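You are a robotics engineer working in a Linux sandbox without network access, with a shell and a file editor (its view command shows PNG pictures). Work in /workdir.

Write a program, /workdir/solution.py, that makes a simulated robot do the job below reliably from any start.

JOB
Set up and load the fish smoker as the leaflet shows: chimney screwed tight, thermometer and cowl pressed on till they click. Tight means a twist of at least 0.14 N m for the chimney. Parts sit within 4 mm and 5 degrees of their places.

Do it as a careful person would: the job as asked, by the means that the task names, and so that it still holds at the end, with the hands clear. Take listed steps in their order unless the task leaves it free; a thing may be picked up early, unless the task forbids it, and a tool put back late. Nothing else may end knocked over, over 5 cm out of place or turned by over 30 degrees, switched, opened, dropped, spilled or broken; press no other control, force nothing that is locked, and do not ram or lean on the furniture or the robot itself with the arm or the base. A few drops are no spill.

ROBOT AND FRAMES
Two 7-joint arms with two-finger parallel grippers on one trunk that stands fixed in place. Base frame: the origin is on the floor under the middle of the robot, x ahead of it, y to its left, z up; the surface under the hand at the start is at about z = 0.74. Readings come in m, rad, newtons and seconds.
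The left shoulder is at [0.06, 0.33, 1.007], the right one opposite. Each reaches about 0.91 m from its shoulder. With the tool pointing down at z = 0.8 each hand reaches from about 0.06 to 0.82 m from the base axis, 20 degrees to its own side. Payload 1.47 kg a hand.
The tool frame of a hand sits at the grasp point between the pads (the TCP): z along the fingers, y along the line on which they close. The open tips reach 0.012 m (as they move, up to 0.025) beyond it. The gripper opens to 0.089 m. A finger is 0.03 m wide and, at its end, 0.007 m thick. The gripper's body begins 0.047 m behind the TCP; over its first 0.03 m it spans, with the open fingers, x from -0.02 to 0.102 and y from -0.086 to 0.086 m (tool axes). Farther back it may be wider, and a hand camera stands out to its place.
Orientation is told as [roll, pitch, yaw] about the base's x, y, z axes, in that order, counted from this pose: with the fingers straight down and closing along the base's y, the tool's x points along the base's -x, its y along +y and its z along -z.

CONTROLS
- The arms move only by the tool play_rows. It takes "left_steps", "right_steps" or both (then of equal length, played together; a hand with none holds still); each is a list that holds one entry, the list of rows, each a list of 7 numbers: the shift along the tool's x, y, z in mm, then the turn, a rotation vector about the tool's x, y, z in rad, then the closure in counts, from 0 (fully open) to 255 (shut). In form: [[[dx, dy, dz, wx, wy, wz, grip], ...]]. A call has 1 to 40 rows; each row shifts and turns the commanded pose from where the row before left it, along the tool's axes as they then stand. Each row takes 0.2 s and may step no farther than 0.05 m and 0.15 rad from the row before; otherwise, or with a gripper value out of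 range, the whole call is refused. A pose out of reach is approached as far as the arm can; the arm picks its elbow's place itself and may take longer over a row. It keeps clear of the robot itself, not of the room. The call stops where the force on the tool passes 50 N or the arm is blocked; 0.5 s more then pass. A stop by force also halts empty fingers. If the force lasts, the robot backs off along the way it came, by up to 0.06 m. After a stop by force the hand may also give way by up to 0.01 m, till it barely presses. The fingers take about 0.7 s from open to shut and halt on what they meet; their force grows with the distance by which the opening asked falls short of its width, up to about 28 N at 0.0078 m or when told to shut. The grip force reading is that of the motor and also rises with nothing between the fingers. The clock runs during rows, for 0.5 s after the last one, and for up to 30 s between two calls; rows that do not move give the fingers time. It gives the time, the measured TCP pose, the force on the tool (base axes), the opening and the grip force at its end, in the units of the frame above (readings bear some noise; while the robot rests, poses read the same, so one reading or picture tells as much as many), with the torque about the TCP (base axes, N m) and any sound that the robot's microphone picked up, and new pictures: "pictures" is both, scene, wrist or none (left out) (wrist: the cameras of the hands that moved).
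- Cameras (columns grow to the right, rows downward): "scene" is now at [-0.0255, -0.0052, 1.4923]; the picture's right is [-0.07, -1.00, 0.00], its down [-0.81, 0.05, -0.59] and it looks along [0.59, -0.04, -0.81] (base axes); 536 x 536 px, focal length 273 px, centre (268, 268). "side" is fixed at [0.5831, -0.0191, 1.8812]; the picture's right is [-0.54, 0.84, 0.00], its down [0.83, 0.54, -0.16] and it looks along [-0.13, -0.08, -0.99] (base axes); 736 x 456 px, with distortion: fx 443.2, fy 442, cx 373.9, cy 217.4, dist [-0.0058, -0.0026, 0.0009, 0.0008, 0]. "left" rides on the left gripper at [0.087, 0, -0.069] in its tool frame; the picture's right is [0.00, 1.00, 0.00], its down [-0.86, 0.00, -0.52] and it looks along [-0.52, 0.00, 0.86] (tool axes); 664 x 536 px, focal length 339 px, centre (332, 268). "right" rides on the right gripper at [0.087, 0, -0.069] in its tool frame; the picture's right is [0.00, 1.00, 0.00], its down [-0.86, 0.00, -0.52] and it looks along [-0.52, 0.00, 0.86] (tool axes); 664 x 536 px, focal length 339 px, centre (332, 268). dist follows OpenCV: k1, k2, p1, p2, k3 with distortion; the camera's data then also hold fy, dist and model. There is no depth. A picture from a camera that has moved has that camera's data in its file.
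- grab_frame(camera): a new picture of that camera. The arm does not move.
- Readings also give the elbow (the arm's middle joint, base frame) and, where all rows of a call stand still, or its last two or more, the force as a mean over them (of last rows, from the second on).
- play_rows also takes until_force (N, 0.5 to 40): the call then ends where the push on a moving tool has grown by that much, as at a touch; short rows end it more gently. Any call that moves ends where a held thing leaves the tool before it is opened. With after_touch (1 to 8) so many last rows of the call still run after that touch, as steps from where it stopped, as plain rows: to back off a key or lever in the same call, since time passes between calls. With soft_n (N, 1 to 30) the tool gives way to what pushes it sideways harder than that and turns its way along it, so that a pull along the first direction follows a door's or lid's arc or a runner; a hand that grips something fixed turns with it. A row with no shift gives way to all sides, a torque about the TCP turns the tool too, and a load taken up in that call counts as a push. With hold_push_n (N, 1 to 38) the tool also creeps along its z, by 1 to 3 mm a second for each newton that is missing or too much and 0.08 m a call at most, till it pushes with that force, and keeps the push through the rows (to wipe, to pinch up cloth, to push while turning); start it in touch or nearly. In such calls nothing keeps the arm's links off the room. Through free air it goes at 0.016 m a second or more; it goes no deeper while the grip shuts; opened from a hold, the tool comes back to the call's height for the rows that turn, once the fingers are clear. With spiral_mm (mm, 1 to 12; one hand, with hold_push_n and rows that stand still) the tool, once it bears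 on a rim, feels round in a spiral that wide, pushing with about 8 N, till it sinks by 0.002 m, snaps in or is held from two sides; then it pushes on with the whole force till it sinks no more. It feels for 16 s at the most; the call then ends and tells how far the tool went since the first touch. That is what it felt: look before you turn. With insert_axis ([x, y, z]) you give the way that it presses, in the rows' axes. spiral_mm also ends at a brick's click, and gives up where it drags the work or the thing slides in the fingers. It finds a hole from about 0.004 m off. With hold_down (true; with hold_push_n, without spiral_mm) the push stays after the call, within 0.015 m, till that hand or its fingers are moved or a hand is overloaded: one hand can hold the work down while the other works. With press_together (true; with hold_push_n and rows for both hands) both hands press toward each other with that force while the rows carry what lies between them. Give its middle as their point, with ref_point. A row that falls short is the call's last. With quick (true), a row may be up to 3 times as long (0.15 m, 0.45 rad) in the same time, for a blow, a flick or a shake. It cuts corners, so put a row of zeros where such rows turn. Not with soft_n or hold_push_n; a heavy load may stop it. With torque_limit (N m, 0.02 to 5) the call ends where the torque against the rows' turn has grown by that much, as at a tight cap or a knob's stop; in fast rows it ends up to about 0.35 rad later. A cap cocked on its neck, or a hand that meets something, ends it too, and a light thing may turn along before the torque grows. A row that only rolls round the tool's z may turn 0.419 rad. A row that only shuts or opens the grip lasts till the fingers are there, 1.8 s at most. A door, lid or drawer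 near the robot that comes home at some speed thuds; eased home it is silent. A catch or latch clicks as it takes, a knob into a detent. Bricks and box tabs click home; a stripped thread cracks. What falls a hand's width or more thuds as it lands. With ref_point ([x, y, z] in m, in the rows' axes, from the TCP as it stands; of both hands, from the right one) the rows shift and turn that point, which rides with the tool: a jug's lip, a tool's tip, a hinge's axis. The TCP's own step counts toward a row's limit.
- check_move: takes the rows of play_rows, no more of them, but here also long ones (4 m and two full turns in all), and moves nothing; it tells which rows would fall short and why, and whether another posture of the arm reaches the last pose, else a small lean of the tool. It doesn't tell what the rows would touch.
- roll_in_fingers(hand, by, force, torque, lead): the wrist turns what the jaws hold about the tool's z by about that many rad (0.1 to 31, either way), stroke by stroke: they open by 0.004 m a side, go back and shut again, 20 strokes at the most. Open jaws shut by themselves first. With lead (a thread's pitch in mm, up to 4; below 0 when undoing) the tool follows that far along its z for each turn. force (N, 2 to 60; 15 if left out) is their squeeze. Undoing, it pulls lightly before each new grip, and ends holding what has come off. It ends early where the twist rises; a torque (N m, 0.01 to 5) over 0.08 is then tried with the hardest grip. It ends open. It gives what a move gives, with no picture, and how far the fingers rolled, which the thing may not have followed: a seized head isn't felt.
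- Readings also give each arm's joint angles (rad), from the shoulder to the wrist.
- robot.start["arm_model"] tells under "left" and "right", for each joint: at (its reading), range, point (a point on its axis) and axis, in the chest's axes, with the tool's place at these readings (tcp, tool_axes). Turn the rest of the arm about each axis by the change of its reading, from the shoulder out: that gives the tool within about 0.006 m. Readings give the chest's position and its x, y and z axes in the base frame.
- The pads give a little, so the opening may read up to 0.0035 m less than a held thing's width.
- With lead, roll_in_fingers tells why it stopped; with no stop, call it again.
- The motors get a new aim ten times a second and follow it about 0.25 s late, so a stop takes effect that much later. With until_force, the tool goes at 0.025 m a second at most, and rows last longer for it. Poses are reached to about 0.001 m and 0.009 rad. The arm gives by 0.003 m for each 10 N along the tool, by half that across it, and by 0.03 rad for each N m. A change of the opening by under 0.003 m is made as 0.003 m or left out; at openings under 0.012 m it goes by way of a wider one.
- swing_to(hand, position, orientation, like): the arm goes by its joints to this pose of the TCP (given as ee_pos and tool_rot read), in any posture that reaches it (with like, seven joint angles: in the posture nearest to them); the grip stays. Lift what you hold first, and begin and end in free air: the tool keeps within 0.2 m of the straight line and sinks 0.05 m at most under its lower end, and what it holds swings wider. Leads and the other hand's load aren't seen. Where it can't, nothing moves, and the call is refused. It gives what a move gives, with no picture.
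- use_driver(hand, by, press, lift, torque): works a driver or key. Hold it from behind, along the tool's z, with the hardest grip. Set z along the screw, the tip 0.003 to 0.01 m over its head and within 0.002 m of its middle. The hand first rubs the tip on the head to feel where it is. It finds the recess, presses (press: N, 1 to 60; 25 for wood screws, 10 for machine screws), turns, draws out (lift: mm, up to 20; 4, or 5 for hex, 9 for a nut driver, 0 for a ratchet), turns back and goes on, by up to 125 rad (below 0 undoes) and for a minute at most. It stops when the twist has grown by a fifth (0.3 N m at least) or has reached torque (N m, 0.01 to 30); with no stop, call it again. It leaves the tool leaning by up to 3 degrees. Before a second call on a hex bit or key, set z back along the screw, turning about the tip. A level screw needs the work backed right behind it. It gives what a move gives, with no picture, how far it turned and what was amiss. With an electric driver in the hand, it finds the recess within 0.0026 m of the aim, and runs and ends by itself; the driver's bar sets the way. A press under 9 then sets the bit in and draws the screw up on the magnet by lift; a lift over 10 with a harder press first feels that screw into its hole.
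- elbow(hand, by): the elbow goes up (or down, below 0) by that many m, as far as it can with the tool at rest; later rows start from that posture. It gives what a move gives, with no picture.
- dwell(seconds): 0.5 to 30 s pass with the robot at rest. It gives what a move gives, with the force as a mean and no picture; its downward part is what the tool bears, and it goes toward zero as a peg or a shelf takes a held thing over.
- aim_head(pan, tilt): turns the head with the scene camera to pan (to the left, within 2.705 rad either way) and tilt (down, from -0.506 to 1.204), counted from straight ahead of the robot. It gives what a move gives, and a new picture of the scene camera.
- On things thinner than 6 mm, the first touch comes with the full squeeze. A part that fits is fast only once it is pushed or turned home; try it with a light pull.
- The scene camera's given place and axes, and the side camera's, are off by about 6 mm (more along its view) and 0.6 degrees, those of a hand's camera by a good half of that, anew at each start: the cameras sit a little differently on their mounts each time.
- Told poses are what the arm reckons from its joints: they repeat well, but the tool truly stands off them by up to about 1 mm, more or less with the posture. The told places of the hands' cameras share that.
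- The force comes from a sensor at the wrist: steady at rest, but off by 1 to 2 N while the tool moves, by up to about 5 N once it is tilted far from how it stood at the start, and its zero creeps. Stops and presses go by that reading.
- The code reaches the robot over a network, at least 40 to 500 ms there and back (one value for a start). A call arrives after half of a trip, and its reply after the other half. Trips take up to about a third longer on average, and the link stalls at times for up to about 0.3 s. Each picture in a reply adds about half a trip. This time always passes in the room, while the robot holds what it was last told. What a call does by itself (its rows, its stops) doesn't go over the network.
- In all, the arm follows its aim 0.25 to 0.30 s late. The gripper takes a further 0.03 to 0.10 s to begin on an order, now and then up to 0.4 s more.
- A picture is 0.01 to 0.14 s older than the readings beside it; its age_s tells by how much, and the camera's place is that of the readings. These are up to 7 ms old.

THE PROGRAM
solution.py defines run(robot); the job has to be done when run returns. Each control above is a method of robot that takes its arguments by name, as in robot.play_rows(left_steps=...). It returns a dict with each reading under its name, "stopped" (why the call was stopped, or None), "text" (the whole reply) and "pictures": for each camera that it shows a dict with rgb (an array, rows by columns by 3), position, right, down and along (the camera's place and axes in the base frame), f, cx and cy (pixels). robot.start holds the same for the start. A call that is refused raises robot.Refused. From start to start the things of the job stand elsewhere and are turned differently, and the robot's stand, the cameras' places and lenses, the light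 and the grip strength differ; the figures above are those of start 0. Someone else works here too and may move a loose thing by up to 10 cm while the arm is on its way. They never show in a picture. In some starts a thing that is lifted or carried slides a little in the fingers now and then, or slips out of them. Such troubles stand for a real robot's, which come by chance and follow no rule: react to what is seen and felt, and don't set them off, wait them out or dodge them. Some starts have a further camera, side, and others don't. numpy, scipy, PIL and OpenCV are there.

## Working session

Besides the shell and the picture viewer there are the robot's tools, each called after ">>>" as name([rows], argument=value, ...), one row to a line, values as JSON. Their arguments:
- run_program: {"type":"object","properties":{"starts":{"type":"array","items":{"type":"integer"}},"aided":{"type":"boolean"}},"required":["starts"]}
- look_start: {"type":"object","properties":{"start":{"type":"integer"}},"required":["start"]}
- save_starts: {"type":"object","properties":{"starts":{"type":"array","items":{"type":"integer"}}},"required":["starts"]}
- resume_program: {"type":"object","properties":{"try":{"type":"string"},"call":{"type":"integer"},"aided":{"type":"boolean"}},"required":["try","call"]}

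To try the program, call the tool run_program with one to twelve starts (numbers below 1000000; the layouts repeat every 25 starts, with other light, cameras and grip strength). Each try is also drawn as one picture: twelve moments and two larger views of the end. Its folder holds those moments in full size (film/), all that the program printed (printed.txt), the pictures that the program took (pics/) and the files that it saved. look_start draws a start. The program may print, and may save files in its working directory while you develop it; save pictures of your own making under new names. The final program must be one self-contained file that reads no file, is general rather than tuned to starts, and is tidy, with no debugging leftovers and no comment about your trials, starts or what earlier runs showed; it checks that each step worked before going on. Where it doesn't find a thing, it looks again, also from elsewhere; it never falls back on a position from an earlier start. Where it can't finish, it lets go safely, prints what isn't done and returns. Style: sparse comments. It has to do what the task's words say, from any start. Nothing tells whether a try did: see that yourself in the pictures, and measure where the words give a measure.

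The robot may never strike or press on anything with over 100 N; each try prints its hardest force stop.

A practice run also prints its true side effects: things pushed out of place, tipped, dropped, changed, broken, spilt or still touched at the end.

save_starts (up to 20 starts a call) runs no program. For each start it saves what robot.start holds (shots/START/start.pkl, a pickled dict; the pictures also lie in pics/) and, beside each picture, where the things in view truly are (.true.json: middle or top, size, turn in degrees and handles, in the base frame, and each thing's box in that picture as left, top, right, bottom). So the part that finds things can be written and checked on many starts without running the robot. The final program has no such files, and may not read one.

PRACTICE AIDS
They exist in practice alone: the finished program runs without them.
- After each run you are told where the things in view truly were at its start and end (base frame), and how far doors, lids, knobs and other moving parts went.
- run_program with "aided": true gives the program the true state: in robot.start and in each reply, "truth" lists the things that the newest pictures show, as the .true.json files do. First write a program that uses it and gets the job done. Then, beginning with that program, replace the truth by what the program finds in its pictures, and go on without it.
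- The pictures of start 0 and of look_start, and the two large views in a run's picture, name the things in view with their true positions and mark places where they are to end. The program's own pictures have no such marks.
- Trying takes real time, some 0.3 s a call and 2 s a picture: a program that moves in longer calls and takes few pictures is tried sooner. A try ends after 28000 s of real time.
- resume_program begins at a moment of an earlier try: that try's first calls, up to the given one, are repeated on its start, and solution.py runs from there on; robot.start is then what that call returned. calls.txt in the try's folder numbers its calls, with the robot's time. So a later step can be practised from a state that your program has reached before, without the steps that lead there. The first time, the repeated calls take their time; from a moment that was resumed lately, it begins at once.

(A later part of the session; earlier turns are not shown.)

>>> run_program(starts=[315,318,319,320,321,323,330])

```text
start 315: the program ran to its end; ended at 1156 s after 525 calls; force stops 0; side effects: none; picture: runs/052_start315/film.png
truly, at the start (base frame, m): fire box middle [0.633, -0.136, 0.767], turned -86.0 degrees; drip plate middle [0.524, 0.295, 0.765], turned -74.0 degrees; smoke chamber middle [0.716, -0.433, 0.811], turned -91.0 degrees; wood chip pan middle [0.507, 0.066, 0.755], turned -89.0 degrees; wood chip pan middle [0.589, 0.067, 0.755], turned -89.0 degrees; sprat rod middle [0.712, 0.251, 0.81], turned -89.0 degrees; salmon rod middle [0.714, 0.087, 0.814], turned -89.0 degrees; sprat rod middle [0.712, 0.21, 0.81], turned -89.0 degrees; sprat rod middle [0.713, 0.169, 0.81], turned -89.0 degrees; salmon rod middle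 [0.714, 0.046, 0.814], turned -89.0 degrees; sprat rod middle [0.713, 0.128, 0.81], turned -89.0 degrees; smoker lid middle [0.544, -0.43, 0.764], turned -91.0 degrees; thermometer middle [0.476, -0.072, 0.778], turned -90.0 degrees; chimney middle [0.476, -0.14, 0.778], turned -90.0 degrees; chimney cowl middle [0.451, -0.253, 0.761], turned -45.0 degrees; fittings holder middle [0.476, -0.14, 0.763], turned -90.0 degrees
truly, at the end (base frame, m): fire box middle [0.633, -0.136, 0.767], turned -86.0 degrees; drip plate middle [0.634, -0.136, 0.791], turned -86.0 degrees; smoke chamber middle [0.633, -0.137, 0.852], turned -86.0 degrees; wood chip pan middle [0.635, -0.167, 0.76], turned -86.0 degrees; wood chip pan middle [0.631, -0.105, 0.76], turned -86.0 degrees; sprat rod middle [0.629, -0.058, 0.86], turned -86.0 degrees; salmon rod middle [0.637, -0.186, 0.864], turned -86.0 degrees; sprat rod middle [0.633, -0.122, 0.86], turned -86.0 degrees; sprat rod middle [0.635, -0.153, 0.86], turned -86.0 degrees; salmon rod middle [0.63, -0.09, 0.864], turned -86.0 degrees; sprat rod middle [0.64, -0.217, 0.86], turned -86.0 degrees; smoker lid middle [0.633, -0.137, 0.935], turned -86.0 degrees; thermometer middle [0.629, -0.073, 0.928], turned -146.0 degrees; chimney middle [0.638, -0.205, 0.95], turned 65.0 degrees; chimney cowl middle [0.638, -0.205, 0.981], turned 115.0 degrees
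The smoker is set up and loaded.

start 318: the program ran to its end; ended at 2225 s after 979 calls; force stops 0; side effects: none; picture: runs/052_start318/film.png
truly, at the start (base frame, m): fire box middle [0.689, -0.184, 0.767], turned -93.0 degrees; drip plate middle [0.526, 0.152, 0.765], turned 2.0 degrees; smoke chamber middle [0.731, -0.515, 0.811], turned -91.0 degrees; wood chip pan middle [0.517, 0.032, 0.755], turned -88.0 degrees; wood chip pan middle [0.599, 0.034, 0.755], turned -88.0 degrees; sprat rod middle [0.719, 0.22, 0.81], turned -88.0 degrees; salmon rod middle [0.723, 0.056, 0.814], turned -88.0 degrees; sprat rod middle [0.72, 0.179, 0.81], turned -88.0 degrees; sprat rod middle [0.721, 0.138, 0.81], turned -88.0 degrees; salmon rod middle [0.724, 0.015, 0.814], turned -88.0 degrees; sprat rod middle [0.722, 0.097, 0.81], turned -88.0 degrees; smoker lid middle [0.559, -0.512, 0.764], turned -91.0 degrees; thermometer middle [0.504, -0.045, 0.769], turned 173.0 degrees; chimney middle [0.464, -0.163, 0.757], turned -40.0 degrees; chimney cowl middle [0.531, -0.301, 0.762], turned -22.0 degrees; fittings holder middle [0.532, -0.189, 0.763], turned -91.0 degrees
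truly, at the end (base frame, m): fire box middle [0.689, -0.184, 0.767], turned -93.0 degrees; drip plate middle [0.689, -0.185, 0.791], turned 87.0 degrees; smoke chamber middle [0.689, -0.184, 0.852], turned -93.0 degrees; wood chip pan middle [0.688, -0.215, 0.76], turned -93.0 degrees; wood chip pan middle [0.692, -0.152, 0.76], turned 87.0 degrees; sprat rod middle [0.694, -0.105, 0.86], turned -93.0 degrees; salmon rod middle [0.686, -0.232, 0.864], turned -93.0 degrees; sprat rod middle [0.69, -0.169, 0.86], turned -93.0 degrees; sprat rod middle [0.688, -0.201, 0.86], turned -93.0 degrees; salmon rod middle [0.691, -0.137, 0.864], turned -93.0 degrees; sprat rod middle [0.684, -0.264, 0.86], turned -93.0 degrees; smoker lid middle [0.688, -0.185, 0.935], turned -93.0 degrees; thermometer middle [0.692, -0.121, 0.928], turned 128.0 degrees; chimney middle [0.684, -0.253, 0.95], turned 154.0 degrees; chimney cowl middle [0.684, -0.253, 0.981], turned 93.0 degrees
Trying again: the wood chip pan sits 3.3 mm aside, -0.4 mm high and 5.6 degrees off.
Trying again: the right hand was held up: stopped in row 4 (right hand): the held thing left the tool; the commanded pose is now the measured one.
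Trying again: the left hand was held up: stopped in row 11 (left hand): the held thing left the tool; the commanded pose is now the measured one.
Trying again: no grip takes the sprat rod to its place.
Trying again: the fingers did not get round the sprat rod.
Trying again: the right hand was held up: stopped in row 7 (right hand): the held thing left the tool; the commanded pose is now the measured one.
The smoker is set up and loaded.

start 319: the program ran to its end; ended at 1207 s after 552 calls; force stops 0; side effects: none; picture: runs/052_start319/film.png
truly, at the start (base frame, m): fire box middle [0.662, -0.138, 0.767], turned 24.0 degrees; drip plate middle [0.534, 0.241, 0.765], turned 96.0 degrees; smoke chamber middle [0.711, -0.464, 0.811], turned -91.0 degrees; wood chip pan middle [0.48, 0.074, 0.755], turned -89.0 degrees; wood chip pan middle [0.562, 0.075, 0.755], turned -89.0 degrees; sprat rod middle [0.685, 0.259, 0.81], turned -89.0 degrees; salmon rod middle [0.687, 0.095, 0.814], turned -89.0 degrees; sprat rod middle [0.685, 0.218, 0.81], turned -89.0 degrees; sprat rod middle [0.686, 0.177, 0.81], turned -89.0 degrees; salmon rod middle [0.687, 0.054, 0.814], turned -89.0 degrees; sprat rod middle [0.686, 0.136, 0.81], turned -89.0 degrees; smoker lid middle [0.539, -0.461, 0.764], turned -91.0 degrees; thermometer middle [0.466, -0.1, 0.778], turned -91.0 degrees; chimney middle [0.438, -0.162, 0.769], turned 1.0 degrees; chimney cowl middle [0.447, -0.247, 0.766], turned -122.0 degrees; fittings holder middle [0.465, -0.168, 0.763], turned -91.0 degrees
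truly, at the end (base frame, m): fire box middle [0.662, -0.138, 0.767], turned 24.0 degrees; drip plate middle [0.663, -0.138, 0.791], turned 24.0 degrees; smoke chamber middle [0.661, -0.138, 0.852], turned -156.0 degrees; wood chip pan middle [0.634, -0.151, 0.76], turned -156.0 degrees; wood chip pan middle [0.69, -0.125, 0.76], turned -157.0 degrees; sprat rod middle [0.589, -0.17, 0.86], turned -156.0 degrees; salmon rod middle [0.618, -0.157, 0.864], turned -156.0 degrees; sprat rod middle [0.647, -0.144, 0.86], turned -156.0 degrees; sprat rod middle [0.676, -0.132, 0.86], turned -156.0 degrees; salmon rod middle [0.706, -0.119, 0.864], turned -156.0 degrees; sprat rod middle [0.735, -0.105, 0.86], turned -156.0 degrees; smoker lid middle [0.661, -0.139, 0.935], turned -156.0 degrees; thermometer middle [0.72, -0.113, 0.928], turned -35.0 degrees; chimney middle [0.599, -0.166, 0.95], turned 114.0 degrees; chimney cowl middle [0.599, -0.166, 0.981], turned 50.0 degrees
The smoker is set up and loaded.

start 320: the program ran to its end; ended at 1153 s after 554 calls; force stops 0; side effects: none; picture: runs/052_start320/film.png
truly, at the start (base frame, m): fire box middle [0.622, -0.096, 0.767], turned 84.0 degrees; drip plate middle [0.513, 0.295, 0.765], turned -65.0 degrees; smoke chamber middle [0.683, -0.426, 0.811], turned -92.0 degrees; wood chip pan middle [0.48, 0.118, 0.755], turned -90.0 degrees; wood chip pan middle [0.562, 0.118, 0.755], turned -90.0 degrees; sprat rod middle [0.687, 0.3, 0.81], turned -90.0 degrees; salmon rod middle [0.687, 0.136, 0.814], turned -90.0 degrees; sprat rod middle [0.687, 0.259, 0.81], turned -90.0 degrees; sprat rod middle [0.687, 0.218, 0.81], turned -90.0 degrees; salmon rod middle [0.687, 0.095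, 0.814], turned -90.0 degrees; sprat rod middle [0.687, 0.177, 0.81], turned -90.0 degrees; smoker lid middle [0.511, -0.419, 0.764], turned -92.0 degrees; thermometer middle [0.481, -0.029, 0.778], turned -91.0 degrees; chimney middle [0.443, -0.101, 0.763], turned -82.0 degrees; chimney cowl middle [0.48, -0.165, 0.766], turned -91.0 degrees; fittings holder middle [0.48, -0.097, 0.763], turned -91.0 degrees
truly, at the end (base frame, m): fire box middle [0.622, -0.096, 0.767], turned 84.0 degrees; drip plate middle [0.623, -0.097, 0.791], turned -96.0 degrees; smoke chamber middle [0.622, -0.097, 0.852], turned -96.0 degrees; wood chip pan middle [0.619, -0.127, 0.76], turned -97.0 degrees; wood chip pan middle [0.626, -0.065, 0.76], turned -96.0 degrees; sprat rod middle [0.631, -0.018, 0.86], turned -96.0 degrees; salmon rod middle [0.628, -0.05, 0.864], turned -96.0 degrees; sprat rod middle [0.624, -0.082, 0.86], turned -96.0 degrees; sprat rod middle [0.62, -0.114, 0.86], turned -96.0 degrees; salmon rod middle [0.617, -0.144, 0.864], turned -96.0 degrees; sprat rod middle [0.614, -0.177, 0.86], turned -96.0 degrees; smoker lid middle [0.622, -0.097, 0.935], turned -97.0 degrees; thermometer middle [0.629, -0.034, 0.928], turned 53.0 degrees; chimney middle [0.614, -0.165, 0.95], turned -127.0 degrees; chimney cowl middle [0.614, -0.165, 0.981], turned -96.0 degrees; smoker tray middle [0.596, -0.422, 0.746], turned -92.0 degrees
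The smoker is set up and loaded.

start 321: the program ran to its end; ended at 1287 s after 610 calls; force stops 0; side effects: none; picture: runs/052_start321/film.png
truly, at the start (base frame, m): fire box middle [0.564, -0.157, 0.767], turned 179.0 degrees; drip plate middle [0.43, 0.28, 0.766], turned 37.0 degrees; smoke chamber middle [0.604, -0.435, 0.811], turned -90.0 degrees; wood chip pan middle [0.395, 0.068, 0.755], turned -93.0 degrees; wood chip pan middle [0.47, 0.058, 0.755], turned -172.0 degrees; sprat rod middle [0.611, 0.241, 0.81], turned -93.0 degrees; salmon rod middle [0.603, 0.077, 0.814], turned -93.0 degrees; sprat rod middle [0.609, 0.2, 0.81], turned -93.0 degrees; sprat rod middle [0.607, 0.159, 0.81], turned -93.0 degrees; salmon rod middle [0.601, 0.036, 0.814], turned -93.0 degrees; sprat rod middle [0.605, 0.118, 0.81], turned -93.0 degrees; smoker lid middle [0.432, -0.435, 0.764], turned -90.0 degrees; thermometer middle [0.44, -0.014, 0.752], turned -47.0 degrees; chimney middle [0.379, -0.123, 0.769], turned 86.0 degrees; chimney cowl middle [0.356, -0.19, 0.766], turned -95.0 degrees; fittings holder middle [0.362, -0.123, 0.763], turned -95.0 degrees
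truly, at the end (base frame, m): fire box middle [0.564, -0.157, 0.767], turned 179.0 degrees; drip plate middle [0.564, -0.157, 0.791], turned 179.0 degrees; smoke chamber middle [0.565, -0.158, 0.852], turned -1.0 degrees; wood chip pan middle [0.594, -0.157, 0.76], turned 180.0 degrees; wood chip pan middle [0.533, -0.156, 0.76], turned 0.0 degrees; sprat rod middle [0.486, -0.157, 0.86], turned 179.0 degrees; salmon rod middle [0.613, -0.158, 0.864], turned 179.0 degrees; sprat rod middle [0.549, -0.159, 0.86], turned 180.0 degrees; sprat rod middle [0.581, -0.158, 0.86], turned 0.0 degrees; salmon rod middle [0.518, -0.158, 0.864], turned 179.0 degrees; sprat rod middle [0.645, -0.157, 0.86], turned 0.0 degrees; smoker lid middle [0.565, -0.157, 0.935], turned 179.0 degrees; thermometer middle [0.629, -0.158, 0.928], turned 87.0 degrees; chimney middle [0.497, -0.156, 0.95], turned -33.0 degrees; chimney cowl middle [0.497, -0.156, 0.981], turned -159.0 degrees; smoker tray middle [0.517, -0.435, 0.746], turned -90.0 degrees
Trying again: the wood chip pan has moved.
The smoker is set up and loaded.

start 323: the program ran to its end; ended at 1227 s after 595 calls; force stops 0; side effects: none; picture: runs/052_start323/film.png
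truly, at the start (base frame, m): fire box middle [0.5, -0.091, 0.767], turned -95.0 degrees; drip plate middle [0.349, 0.225, 0.765], turned 21.0 degrees; smoke chamber middle [0.536, -0.416, 0.811], turned -95.0 degrees; wood chip pan middle [0.336, 0.116, 0.755], turned -86.0 degrees; wood chip pan middle [0.418, 0.121, 0.755], turned -86.0 degrees; sprat rod middle [0.53, 0.312, 0.81], turned -86.0 degrees; salmon rod middle [0.541, 0.148, 0.814], turned -86.0 degrees; sprat rod middle [0.533, 0.271, 0.81], turned -86.0 degrees; sprat rod middle [0.536, 0.23, 0.81], turned -86.0 degrees; salmon rod middle [0.544, 0.107, 0.814], turned -86.0 degrees; sprat rod middle [0.538, 0.189, 0.81], turned -86.0 degrees; smoker lid middle [0.365, -0.401, 0.764], turned -95.0 degrees; thermometer middle [0.395, 0.04, 0.762], turned -45.0 degrees; chimney middle [0.286, 0.006, 0.764], turned 78.0 degrees; chimney cowl middle [0.303, -0.162, 0.766], turned -100.0 degrees; fittings holder middle [0.315, -0.095, 0.763], turned -100.0 degrees
truly, at the end (base frame, m): fire box middle [0.5, -0.091, 0.767], turned -95.0 degrees; drip plate middle [0.501, -0.091, 0.791], turned 86.0 degrees; smoke chamber middle [0.5, -0.092, 0.852], turned 85.0 degrees; wood chip pan middle [0.503, -0.059, 0.76], turned -95.0 degrees; wood chip pan middle [0.497, -0.121, 0.76], turned 86.0 degrees; sprat rod middle [0.506, -0.013, 0.86], turned -95.0 degrees; salmon rod middle [0.504, -0.044, 0.864], turned -95.0 degrees; sprat rod middle [0.501, -0.076, 0.86], turned -95.0 degrees; sprat rod middle [0.499, -0.108, 0.86], turned -95.0 degrees; salmon rod middle [0.497, -0.139, 0.864], turned -95.0 degrees; sprat rod middle [0.494, -0.171, 0.86], turned -95.0 degrees; smoker lid middle [0.5,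 -0.092, 0.935], turned -95.0 degrees; thermometer middle [0.506, -0.028, 0.928], turned 159.0 degrees; chimney middle [0.494, -0.16, 0.95], turned 142.0 degrees; chimney cowl middle [0.494, -0.16, 0.981], turned -134.0 degrees; smoker tray middle [0.45, -0.408, 0.746], turned -95.0 degrees
The smoker is set up and loaded.

start 330: the program ran to its end; ended at 1641 s after 733 calls; force stops 0; side effects: none; picture: runs/052_start330/film.png
truly, at the start (base frame, m): fire box middle [0.623, -0.04, 0.767], turned -90.0 degrees; drip plate middle [0.546, 0.342, 0.765], turned 54.0 degrees; smoke chamber middle [0.714, -0.37, 0.811], turned -91.0 degrees; wood chip pan middle [0.503, 0.193, 0.755], turned -91.0 degrees; wood chip pan middle [0.585, 0.191, 0.755], turned -91.0 degrees; sprat rod middle [0.714, 0.371, 0.81], turned -91.0 degrees; salmon rod middle [0.71, 0.207, 0.814], turned -91.0 degrees; sprat rod middle [0.713, 0.33, 0.81], turned -91.0 degrees; sprat rod middle [0.712, 0.289, 0.81], turned -91.0 degrees; salmon rod middle [0.709, 0.166, 0.814], turned -91.0 degrees; sprat rod middle [0.711, 0.248, 0.81], turned -91.0 degrees; smoker lid middle [0.542, -0.366, 0.764], turned -91.0 degrees; thermometer middle [0.496, 0.076, 0.757], turned 175.0 degrees; chimney middle [0.416, -0.01, 0.757], turned -14.0 degrees; chimney cowl middle [0.497, -0.108, 0.766], turned -32.0 degrees; fittings holder middle [0.474, -0.031, 0.763], turned -92.0 degrees
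truly, at the end (base frame, m): fire box middle [0.623, -0.04, 0.767], turned -90.0 degrees; drip plate middle [0.623, -0.04, 0.791], turned -90.0 degrees; smoke chamber middle [0.624, -0.041, 0.852], turned -90.0 degrees; wood chip pan middle [0.624, -0.07, 0.76], turned 90.0 degrees; wood chip pan middle [0.623, -0.008, 0.76], turned -90.0 degrees; sprat rod middle [0.624, -0.025, 0.86], turned -90.0 degrees; salmon rod middle [0.625, 0.007, 0.864], turned -90.0 degrees; sprat rod middle [0.624, 0.039, 0.86], turned -90.0 degrees; sprat rod middle [0.625, -0.057, 0.86], turned -90.0 degrees; salmon rod middle [0.624, -0.089, 0.864], turned -90.0 degrees; sprat rod middle [0.624, -0.121, 0.86], turned -90.0 degrees; smoker lid middle [0.624, -0.04, 0.935], turned -90.0 degrees; thermometer middle [0.625, 0.024, 0.928], turned -171.0 degrees; chimney middle [0.624, -0.108, 0.95], turned -142.0 degrees; chimney cowl middle [0.624, -0.108, 0.981], turned 87.0 degrees
Trying again: the left hand was held up: stopped in row 7 (left hand): the held thing left the tool; the commanded pose is now the measured one.
The smoker is set up and loaded.
```

View /workdir/runs/052_start318/film.png

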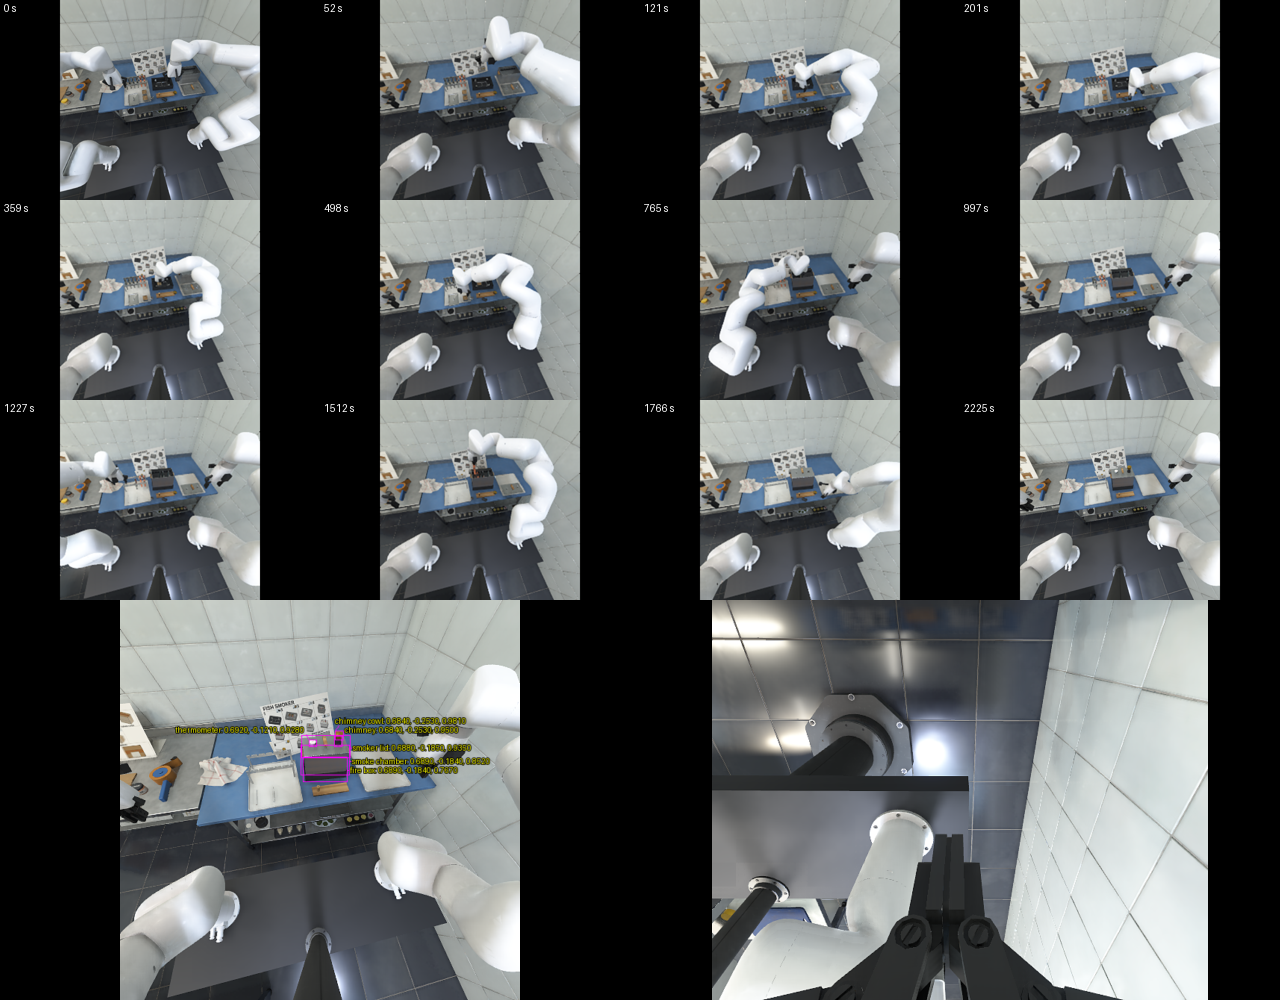

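```bash
cd /workdir && ls runs/052_start318 && for d in runs/051_start* runs/052_start*; do echo "== $d"; cat $d/printed.txt; done; sed -n 1,5p runs/052_start318/calls.txt; tail -n 40 runs/052_start318/calls.txt | cut -c1-220
```

```text
calls.txt
film
film.png
pics
printed.txt
solution.py
== runs/051_start301
The smoker is set up and loaded.
== runs/051_start302
Trying again: the right hand was held up: stopped in row 7 (right hand): the held thing left the tool; the commanded pose is now the measured one.
Trying again: the left hand was held up: stopped in row 5 (left hand): the held thing left the tool; the commanded pose is now the measured one.
The smoker is set up and loaded.
== runs/051_start304
The smoker is set up and loaded.
== runs/051_start307
The smoker is set up and loaded.
== runs/051_start309
The smoker is set up and loaded.
== runs/051_start312
Trying again: the wood chip pan sits 2.5 mm aside, 4.4 mm high and 1.8 degrees off.
Trying again: the smoker lid sits 2.3 mm aside, 4.8 mm high and 1.7 degrees off.
The smoker is set up and loaded.
== runs/051_start314
The smoker is set up and loaded.
== runs/052_start315
The smoker is set up and loaded.
== runs/052_start318
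Trying again: the wood chip pan sits 3.3 mm aside, -0.4 mm high and 5.6 degrees off.
Trying again: the right hand was held up: stopped in row 4 (right hand): the held thing left the tool; the commanded pose is now the measured one.
Trying again: the left hand was held up: stopped in row 11 (left hand): the held thing left the tool; the commanded pose is now the measured one.
Trying again: no grip takes the sprat rod to its place.
Trying again: the fingers did not get round the sprat rod.
Trying again: the right hand was held up: stopped in row 7 (right hand): the held thing left the tool; the commanded pose is now the measured one.
The smoker is set up and loaded.
== runs/052_start319
The smoker is set up and loaded.
== runs/052_start320
The smoker is set up and loaded.
== runs/052_start321
Trying again: the wood chip pan has moved.
The smoker is set up and loaded.
== runs/052_start323
The smoker is set up and loaded.
== runs/052_start330
Trying again: the left hand was held up: stopped in row 7 (left hand): the held thing left the tool; the commanded pose is now the measured one.
The smoker is set up and loaded.
1 1.9 s play_rows
2 3.4 s elbow
3 6.9 s play_rows
4 10.5 s swing_to
5 12.2 s play_rows
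940 2131.8 s play_rows
941 2138.2 s play_rows
942 2139.7 s play_rows
943 2141.3 s play_rows
944 2143.6 s play_rows
945 2145.6 s play_rows
946 2153.7 s play_rows
947 2155.1 s play_rows
948 2158.1 s play_rows
949 2161.1 s play_rows
950 2163.8 s play_rows
951 2166.7 s play_rows
952 2169.9 s play_rows
953 2170.1 s grab_frame
954 2172.2 s play_rows
955 2172.5 s grab_frame
956 2175.3 s play_rows
957 2177.6 s play_rows
958 2179.0 s play_rows
959 2179.3 s grab_frame
960 2180.8 s play_rows
961 2183.6 s play_rows
962 2185.4 s play_rows
963 2188.6 s play_rows
964 2191.1 s play_rows
965 2193.4 s play_rows
966 2193.7 s grab_frame
967 2195.3 s play_rows
968 2197.3 s play_rows
969 2197.5 s grab_frame
970 2199.2 s play_rows
971 2203.9 s play_rows
972 2205.5 s play_rows
973 2207.1 s play_rows
974 2209.3 s play_rows
975 2211.3 s play_rows
976 2219.0 s play_rows
977 2220.3 s play_rows
978 2223.1 s play_rows
979 2225.2 s swing_to
```

```bash
cd /workdir && cmp solution.py runs/052_start318/solution.py && cmp solution.py runs/051_start301/solution.py && echo same; grep -nE "open\(|pickle|truth|imwrite|\.save\(|np\.load|^import|^from|TODO|debug" solution.py; echo ---; grep -n "print(" solution.py; echo ---; grep -n "#" solution.py | head -60; echo ---; grep -nE "torque|click|TIGHT" solution.py
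```

```text
same
2:import contextlib
3:import itertools
4:import re
5:from operator import itemgetter
7:import cv2
8:import numpy as np
9:from numpy.linalg import inv, norm
10:from scipy.optimize import linear_sum_assignment
11:from scipy.spatial.transform import Rotation
677:    def open(self, width):
1337:            hand.open(89)
1439:            hand.open(grip.wide)
1448:        hand.open(hand.width + 2 * RELEASE + 2)
1462:            hand.open(grip.wide)
1488:        taker.open(grip.wide)
---
1750:                print(f"Trying again: {trouble}.")
1773:            print(f"Giving up: {trouble}.")
1779:        print("Not done: " + ", ".join(left) if left else "The smoker is set up and loaded.")
---
23:# ---------------------------------------------------------------- poses
86:# ---------------------------------------------------------------- shapes
178:# ---------------------------------------------------------------- pictures
301:# ---------------------------------------------------------------- searching
477:# ---------------------------------------------------------------- the gripper
545:# ---------------------------------------------------------------- arms
711:# ---------------------------------------------------------------- the parts
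804:# A rod that lies flat is taken by the edges of its tab, with the corners of the pads.
809:# Leaning forward would put the camera over the dial, from where the stem's slant does not show.
907:# ---------------------------------------------------------------- planning
966:# ---------------------------------------------------------------- finding
1025:# ---------------------------------------------------------------- the scene and the plans
1287:# ---------------------------------------------------------------- looking, picking and placing
1614:# ---------------------------------------------------------------- the job
---
1622:        idle = hand.read("wrist_torque")[2]
1626:            if hand.read("wrist_torque")[2] - idle > TWIST - 0.02:
1634:            stopped = hand.call("roll_in_fingers", hand=hand.name, by=20, force=20, torque=TWIST, lead=2)
1647:        """Presses on the fitting with the shut fingertips till it clicks."""
1654:            if self.state["sounds"] & {"snap", "click"}:
1660:            raise Trouble(f"the {part.name} does not click")
```

```bash
cd /workdir && tail -n 330 solution.py
```

```text
        measured = None
        for _ in range(4):
            cost, hand, grip = self.choose(part, self.hands)
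            if measured not in (None, hand):
                _, hand, grip = min((cost + 3, hand, grip), self.choose(part, [measured]), key=first)
            if hand is None:
                return None
            self.use(hand)
            hand.open(grip.wide)
            if measured is hand:
                if 0 < self.glance(hand, part, grip)[1] < SEEN:
                    hand.move(backed(hand.pose, HOVER - APPROACH))
                    raise Trouble(f"the {part.name} has moved")
                self.grasp(hand, part, grip)
                if part not in self.rods:
                    self.clear_rails(hand)
                elif angle(part.pose[:3, 2], Z) > rad(8):
                    self.draw_out(hand)
                return self.hand_over(hand) if grip in part.holds else hand
            if part is self.lid and part.base and part.misfit()[0] > 50:
                self.refit_base(part, self.sight(hand, backed(part.seat @ grip.pose, HOVER)))
            spreads = [part.spread] if part.fell is None else [part.spread, ASKEW]
            self.refit(part, self.sight(hand, backed(part.pose @ grip.pose, HOVER)), *spreads)
            measured = hand
        raise Trouble(f"no hand suits the {part.name}")

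    def hand_over(self, giver):
        part, taker = giver.load, self.other(giver)
        _, goal, grip = self.meeting(giver, part, inv(part.local))
        if goal is None:
            raise Trouble(f"the hands cannot meet with the {part.name}")
        self.travel(giver, goal)
        with contextlib.suppress(Trouble):
            self.refit_held(giver, giver.look())
        taker.open(grip.wide)
        T, score = self.glance(taker, part, grip, (7, 7, 6, 10, 10, 0))
        if score > FOUND:
            part.set(T, giver)
        self.grasp(taker, part, grip)
        taker.origin = pose(giver.origin[0][:3, 3] + 10 * Z), None
        self.let_go(giver, None)
        self.park(giver)
        return taker

    def measure(self, hand, views):
        """Measures the load and what takes it; the lid hides the chamber, which is measured beforehand."""
        views.append(hand.look())
        self.refit_held(hand, views[-1])
        if hand.load is not self.lid:
            self.refit_base(hand.load, views)

    def clear_rails(self, hand):
        """Draws a load that lies under the rod stand out to the open side, so that it can be lifted."""
        part, outward = hand.load, -self.stand.pose[:3, 1]
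        rim = np.pad(part.shape.edges[:, :3], ((0, 0), (0, 1)))
        overhead = [(p.shape, p.pose) for p in (self.stand, *self.rods) if p.local is not None and not p.done]
        for way in np.arange(0, 100, 10)[:, None] * outward:
            if clearance([shifted(part.pose, way + up * Z) for up in range(28, 110, 6)], rim, overhead).min() > 6:
                if way.any():
                    hand.origin = shifted(part.pose, way), None
                    hand.move(shifted(hand.pose, 28 * Z), shifted(hand.pose, 28 * Z + way))
                return

    def draw_out(self, hand):
        """Eases out a rod that has fallen askew: set upright, as it lies, or turned aside from under a rail."""
        start, (axis, centre) = hand.pose, hand.load.pose[:3, 2:].T
        hanging = axis[2] > 0.7
        for turn in (np.cross(axis, Z) * hanging, 0 * Z, 0.35 * Z, -0.35 * Z):
            change = pose(centre + 30 * norm(turn[:2]) * Z, turn) @ pose(-centre)
            out = shifted(change @ start, 100 * (change[:3, :3] @ axis if hanging else Z))
            hand.play(hand.rows([change @ start, out], 5, 0.03), until_force=5, soft_n=1)
            if hand.pose[2, 3] > start[2, 3] + 60:
                return
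            hand.move(start)
        self.let_go(hand, None)
        raise Trouble("the rod is caught")

    def carry(self, hand):
        """Carries the load to the entry of its seat; gives the slant of the way in."""
        part = hand.load
        for _, _, turn, slant in self.puts(hand, part, [Held(hand)]):
            path = self.way(hand, part.above(part.rise, slant) @ turn @ inv(part.local))
            if path:
                part.local = part.local @ inv(turn)
                hand.follow(path)
                return slant
        raise Trouble(f"the {part.name} has no way to its place")

    def enter(self, hand, slant):
        """Takes the load from the entry to just above its seat."""
        part = hand.load
        entry = part.above(part.rise, slant) @ inv(part.local)
        hand.move(entry)
        if hand.feel(part.above(part.near) @ inv(part.local), 10, 5) > 6:
            hand.move(entry)
            raise Trouble(f"the {part.name} catches on its way in")

    def wiggle(self, hand, aim):
        """Circles and twists the load lightly on its rim, so that it sinks in."""
        seat, turns = hand.load.seat, np.linspace(0, 2 * np.pi, 30)
        sizes = np.sqrt(np.abs(np.sin(turns / 2)))
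        steps = [flat(2.5 * s * np.sin(3 * a), 2.5 * s * np.cos(3 * a), -1.5, rad(1.2) * s * np.sin(2 * a))
                 for a, s in zip(turns, sizes)]
        hand.play(hand.rows([seat @ step @ inv(seat) @ aim for step in steps]) + hand.still(2))

    def lower(self, hand):
        """Takes the load to its seat and down till it rests; tries to either side where it catches on an edge."""
        part, views = hand.load, []
        nudges, yielding = (NUDGES + WIDE_NUDGES, {"soft_n": 1}) if part is self.thermometer else (NUDGES, {})
        slant = self.carry(hand)
        self.measure(hand, views)
        self.enter(hand, slant)
        for x, y in nudges:
            self.measure(hand, views)
            aim, views = part.seat @ inv(part.local), []
            pads = aim @ inv(hand.pose) @ hand.pads()
            aim = shifted(aim, pads[:3, :2] @ (x, y))
            hand.move(shifted(aim, (part.near - 2) * Z))
            hand.feel(shifted(aim, -6 * Z), 10 if part.round else 6, 1.2, **yielding)
            for _ in range(3 * (part in (self.lid, self.chimney))):
                if hand.holds() and hand.pose[2, 3] - aim[2, 3] > part.rest + 1.1:
                    self.wiggle(hand, shifted(aim, part.rest * Z))
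            if not hand.holds():
                raise Trouble(f"the {part.name} left the fingers")
            if hand.pose[2, 3] - aim[2, 3] < part.proud:
                return
            hand.move(shifted(aim, (part.near + 3) * Z))
        raise Trouble(f"the {part.name} does not go down into its place")

    def set_down(self, hand):
        """Takes the load to a seat that leaves it room all round."""
        self.enter(hand, self.carry(hand))
        hand.feel(hand.load.above(-20) @ inv(hand.load.local), 6, 1.5)

    def put_back(self, hand):
        """Stands the load where it came from (a rod also in any free slot), or failing that on whatever is below it."""
        part = hand.load
        for T, on in [hand.origin] + [(base.pose @ place, base) for place, base in self.free_places(part) if base]:
            with contextlib.suppress(Trouble), part.bound_for(T, None):
                self.set_down(hand)
                part.set(part.pose, on)
            if part.on is not hand or not hand.holds():
                return
        hand.feel(shifted(hand.pose, -350 * Z), 6, 4)

    def empty(self, hand):
        """Frees the hand. A load that has slipped out is first looked for at the nearer end of its way."""
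        part = hand.load
        hand.play(hand.still(4))
        if hand.holds():
            with contextlib.suppress(Trouble):
                self.park(self.other(hand))
            self.put_back(hand)
        if not hand.holds():
            back = (hand.origin[0] - part.pose)[:3, 3] * [1, 1, 0]
            part.fell = shifted(part.pose, min(50, norm(back)) * unit(back))
            part.set(*min(hand.origin, (part.seat, part.base), key=lambda end: norm((end[0] - part.pose)[:2, 3])))
        self.let_go(hand, None)


# ---------------------------------------------------------------- the job

TWIST = 0.21


class Job(Worker):
    def tighten(self, hand):
        """Turns on in small steps; tells whether the wrist has come to bear the twist."""
        idle = hand.read("wrist_torque")[2]
        hand.shut()
        for _ in range(45):
            hand.play([[0, 0, 0, 0, 0, 0.015, hand.grip]] + hand.still(2))
            if hand.read("wrist_torque")[2] - idle > TWIST - 0.02:
                return hand.holds()
        return False

    def screw(self, hand):
        """Runs the chimney down its thread; if it binds early or does not come tight, it is taken out again."""
        rolled = 0
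        for _ in range(3):
            stopped = hand.call("roll_in_fingers", hand=hand.name, by=20, force=20, torque=TWIST, lead=2)
            rolled += abs(self.state["fingers rolled"])
            if stopped:
                break
        if rolled < 3 * np.pi or not self.tighten(hand):
            for _ in range(2):
                if hand.call("roll_in_fingers", hand=hand.name, by=-20, force=20, lead=-2):
                    break
            hand.shut()
            raise Trouble("the chimney does not come tight")
        self.chimney.fasten()

    def press(self, part):
        """Presses on the fitting with the shut fingertips till it clicks."""
        hand, goal = self.pressing(part)
        self.use(hand)
        hand.shut()
        self.travel(hand, shifted(goal, 28 * Z))
        for force in (30, 38):
            hand.feel(shifted(goal, -40 * Z), force, 1.5, soft_n=3)
            if self.state["sounds"] & {"snap", "click"}:
                part.fasten()
            if part.done or hand.pose[2, 3] < goal[2, 3] - 5:
                break
        hand.move(shifted(goal, CLEAR * Z))
        if not part.done:
            raise Trouble(f"the {part.name} does not click")

    def check(self, hand, part):
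        views = self.sight(hand, hand.pose)
        part.level()
        if part not in (self.chamber, self.lid):
            with contextlib.suppress(Trouble):
                self.refit_base(part, views)
        self.refit(part, views, (3, 3, 1, 1, 1, 2), (5, 5, 10, 6, 6, 4), lead=0.025)
        aside, raised, turned = part.misfit()
        if aside > 3.5 or raised > 4 or turned > 4.5:
            raise Trouble(f"the {part.name} sits {aside:.1f} mm aside, {raised:.1f} mm high and {turned:.1f} degrees off")
        part.done = True

    def shift(self, part, earlier=()):
        """Moves the part to a stopover, if there is one."""
        spot = self.stopover(part, earlier)
        if spot:
            with part.bound_for(*spot):
                hand = self.pick(part)
                if hand:
                    (self.lower if part.base else self.set_down)(hand)
                    self.let_go(hand, part.base)
            if part.round:
                self.find(part)

    def make_room(self):
        """Moves aside the fittings that the smoker would wall in."""
        for i, part in enumerate(self.fittings):
            earlier = [self.chamber, self.lid, *self.fittings[:i]]
            with foreseen(earlier):
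                walled_in = part.local is not None and self.choose(part, self.hands)[0] > 11
            if walled_in:
                with contextlib.suppress(Trouble):
                    self.shift(part, earlier)
                self.free_hands()

    def fetch(self, part):
        """Takes the part up, by way of a stopover where no single grip gets it to its seat."""
        hand = self.pick(part)
        if hand is None:
            self.shift(part)
            hand = self.pick(part)
        if hand is None:
            raise Trouble(f"no grip takes the {part.name} to its place")
        return hand

    def seat(self, part):
        hand = self.fetch(part)
        self.state["sounds"] = set()
        self.lower(hand)
        if part is self.chimney:
            self.screw(hand)
        self.let_go(hand, part.base)
        if not part.round:
            self.check(hand, part)
        elif not part.done:
            self.press(part)

    def free_hands(self):
        for hand in self.hands:
            if hand.load:
                with contextlib.suppress(Trouble):
                    self.empty(hand)

    def find(self, *parts):
        self.survey(*parts)
        for part in parts:
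            if part.local is None:
                raise Trouble(f"the {part.name} is nowhere to be seen")

    def fit_in(self, *parts):
        """Seats like parts one by one. One that keeps failing waits for the others, and keeps any seat that it lies in."""
        unknown = [part for part in (self.box, self.stand, *parts) if part.local is None]
        if unknown:
            self.find(*unknown)
        queue = self.share(parts) if len(parts) > 1 else list(parts)
        while queue:
            part = queue[0]
            try:
                if part.setbacks:
                    self.find(part)
                for other in queue:
                    if other.local is not None and norm((other.pose - part.seat)[:2, 3]) < 20:
                        part.place, other.place = other.place, part.place
                self.seat(part)
            except Trouble as trouble:
                part.setbacks += 3 if part.local is None else 1
                if part.setbacks >= 6:
                    raise
                print(f"Trying again: {trouble}.")
                self.free_hands()
                if part.setbacks % 2 == 0:
                    queue.append(queue.pop(0))
            queue = [part for part in queue if not part.done]

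    def assemble(self):
        self.survey(*self.large, *self.fittings)
        self.fit_in(*self.pans)
        self.fit_in(self.plate)
        self.make_room()
        self.fit_in(self.chamber)
        self.fit_in(*self.sprats)
        self.fit_in(*self.salmon)
        self.fit_in(self.lid)
        self.survey(*self.fittings)
        for part in self.fittings:
            self.fit_in(part)

    def run(self):
        try:
            self.assemble()
        except Exception as trouble:
            print(f"Giving up: {trouble}.")
            self.free_hands()
        for hand in self.hands[::-1]:
            with contextlib.suppress(Trouble):
                self.park(hand)
        left = [part.name for part in self.parts if part.grips and not part.done]
        print("Not done: " + ", ".join(left) if left else "The smoker is set up and loaded.")


def run(robot):
    Job(robot).run()
```

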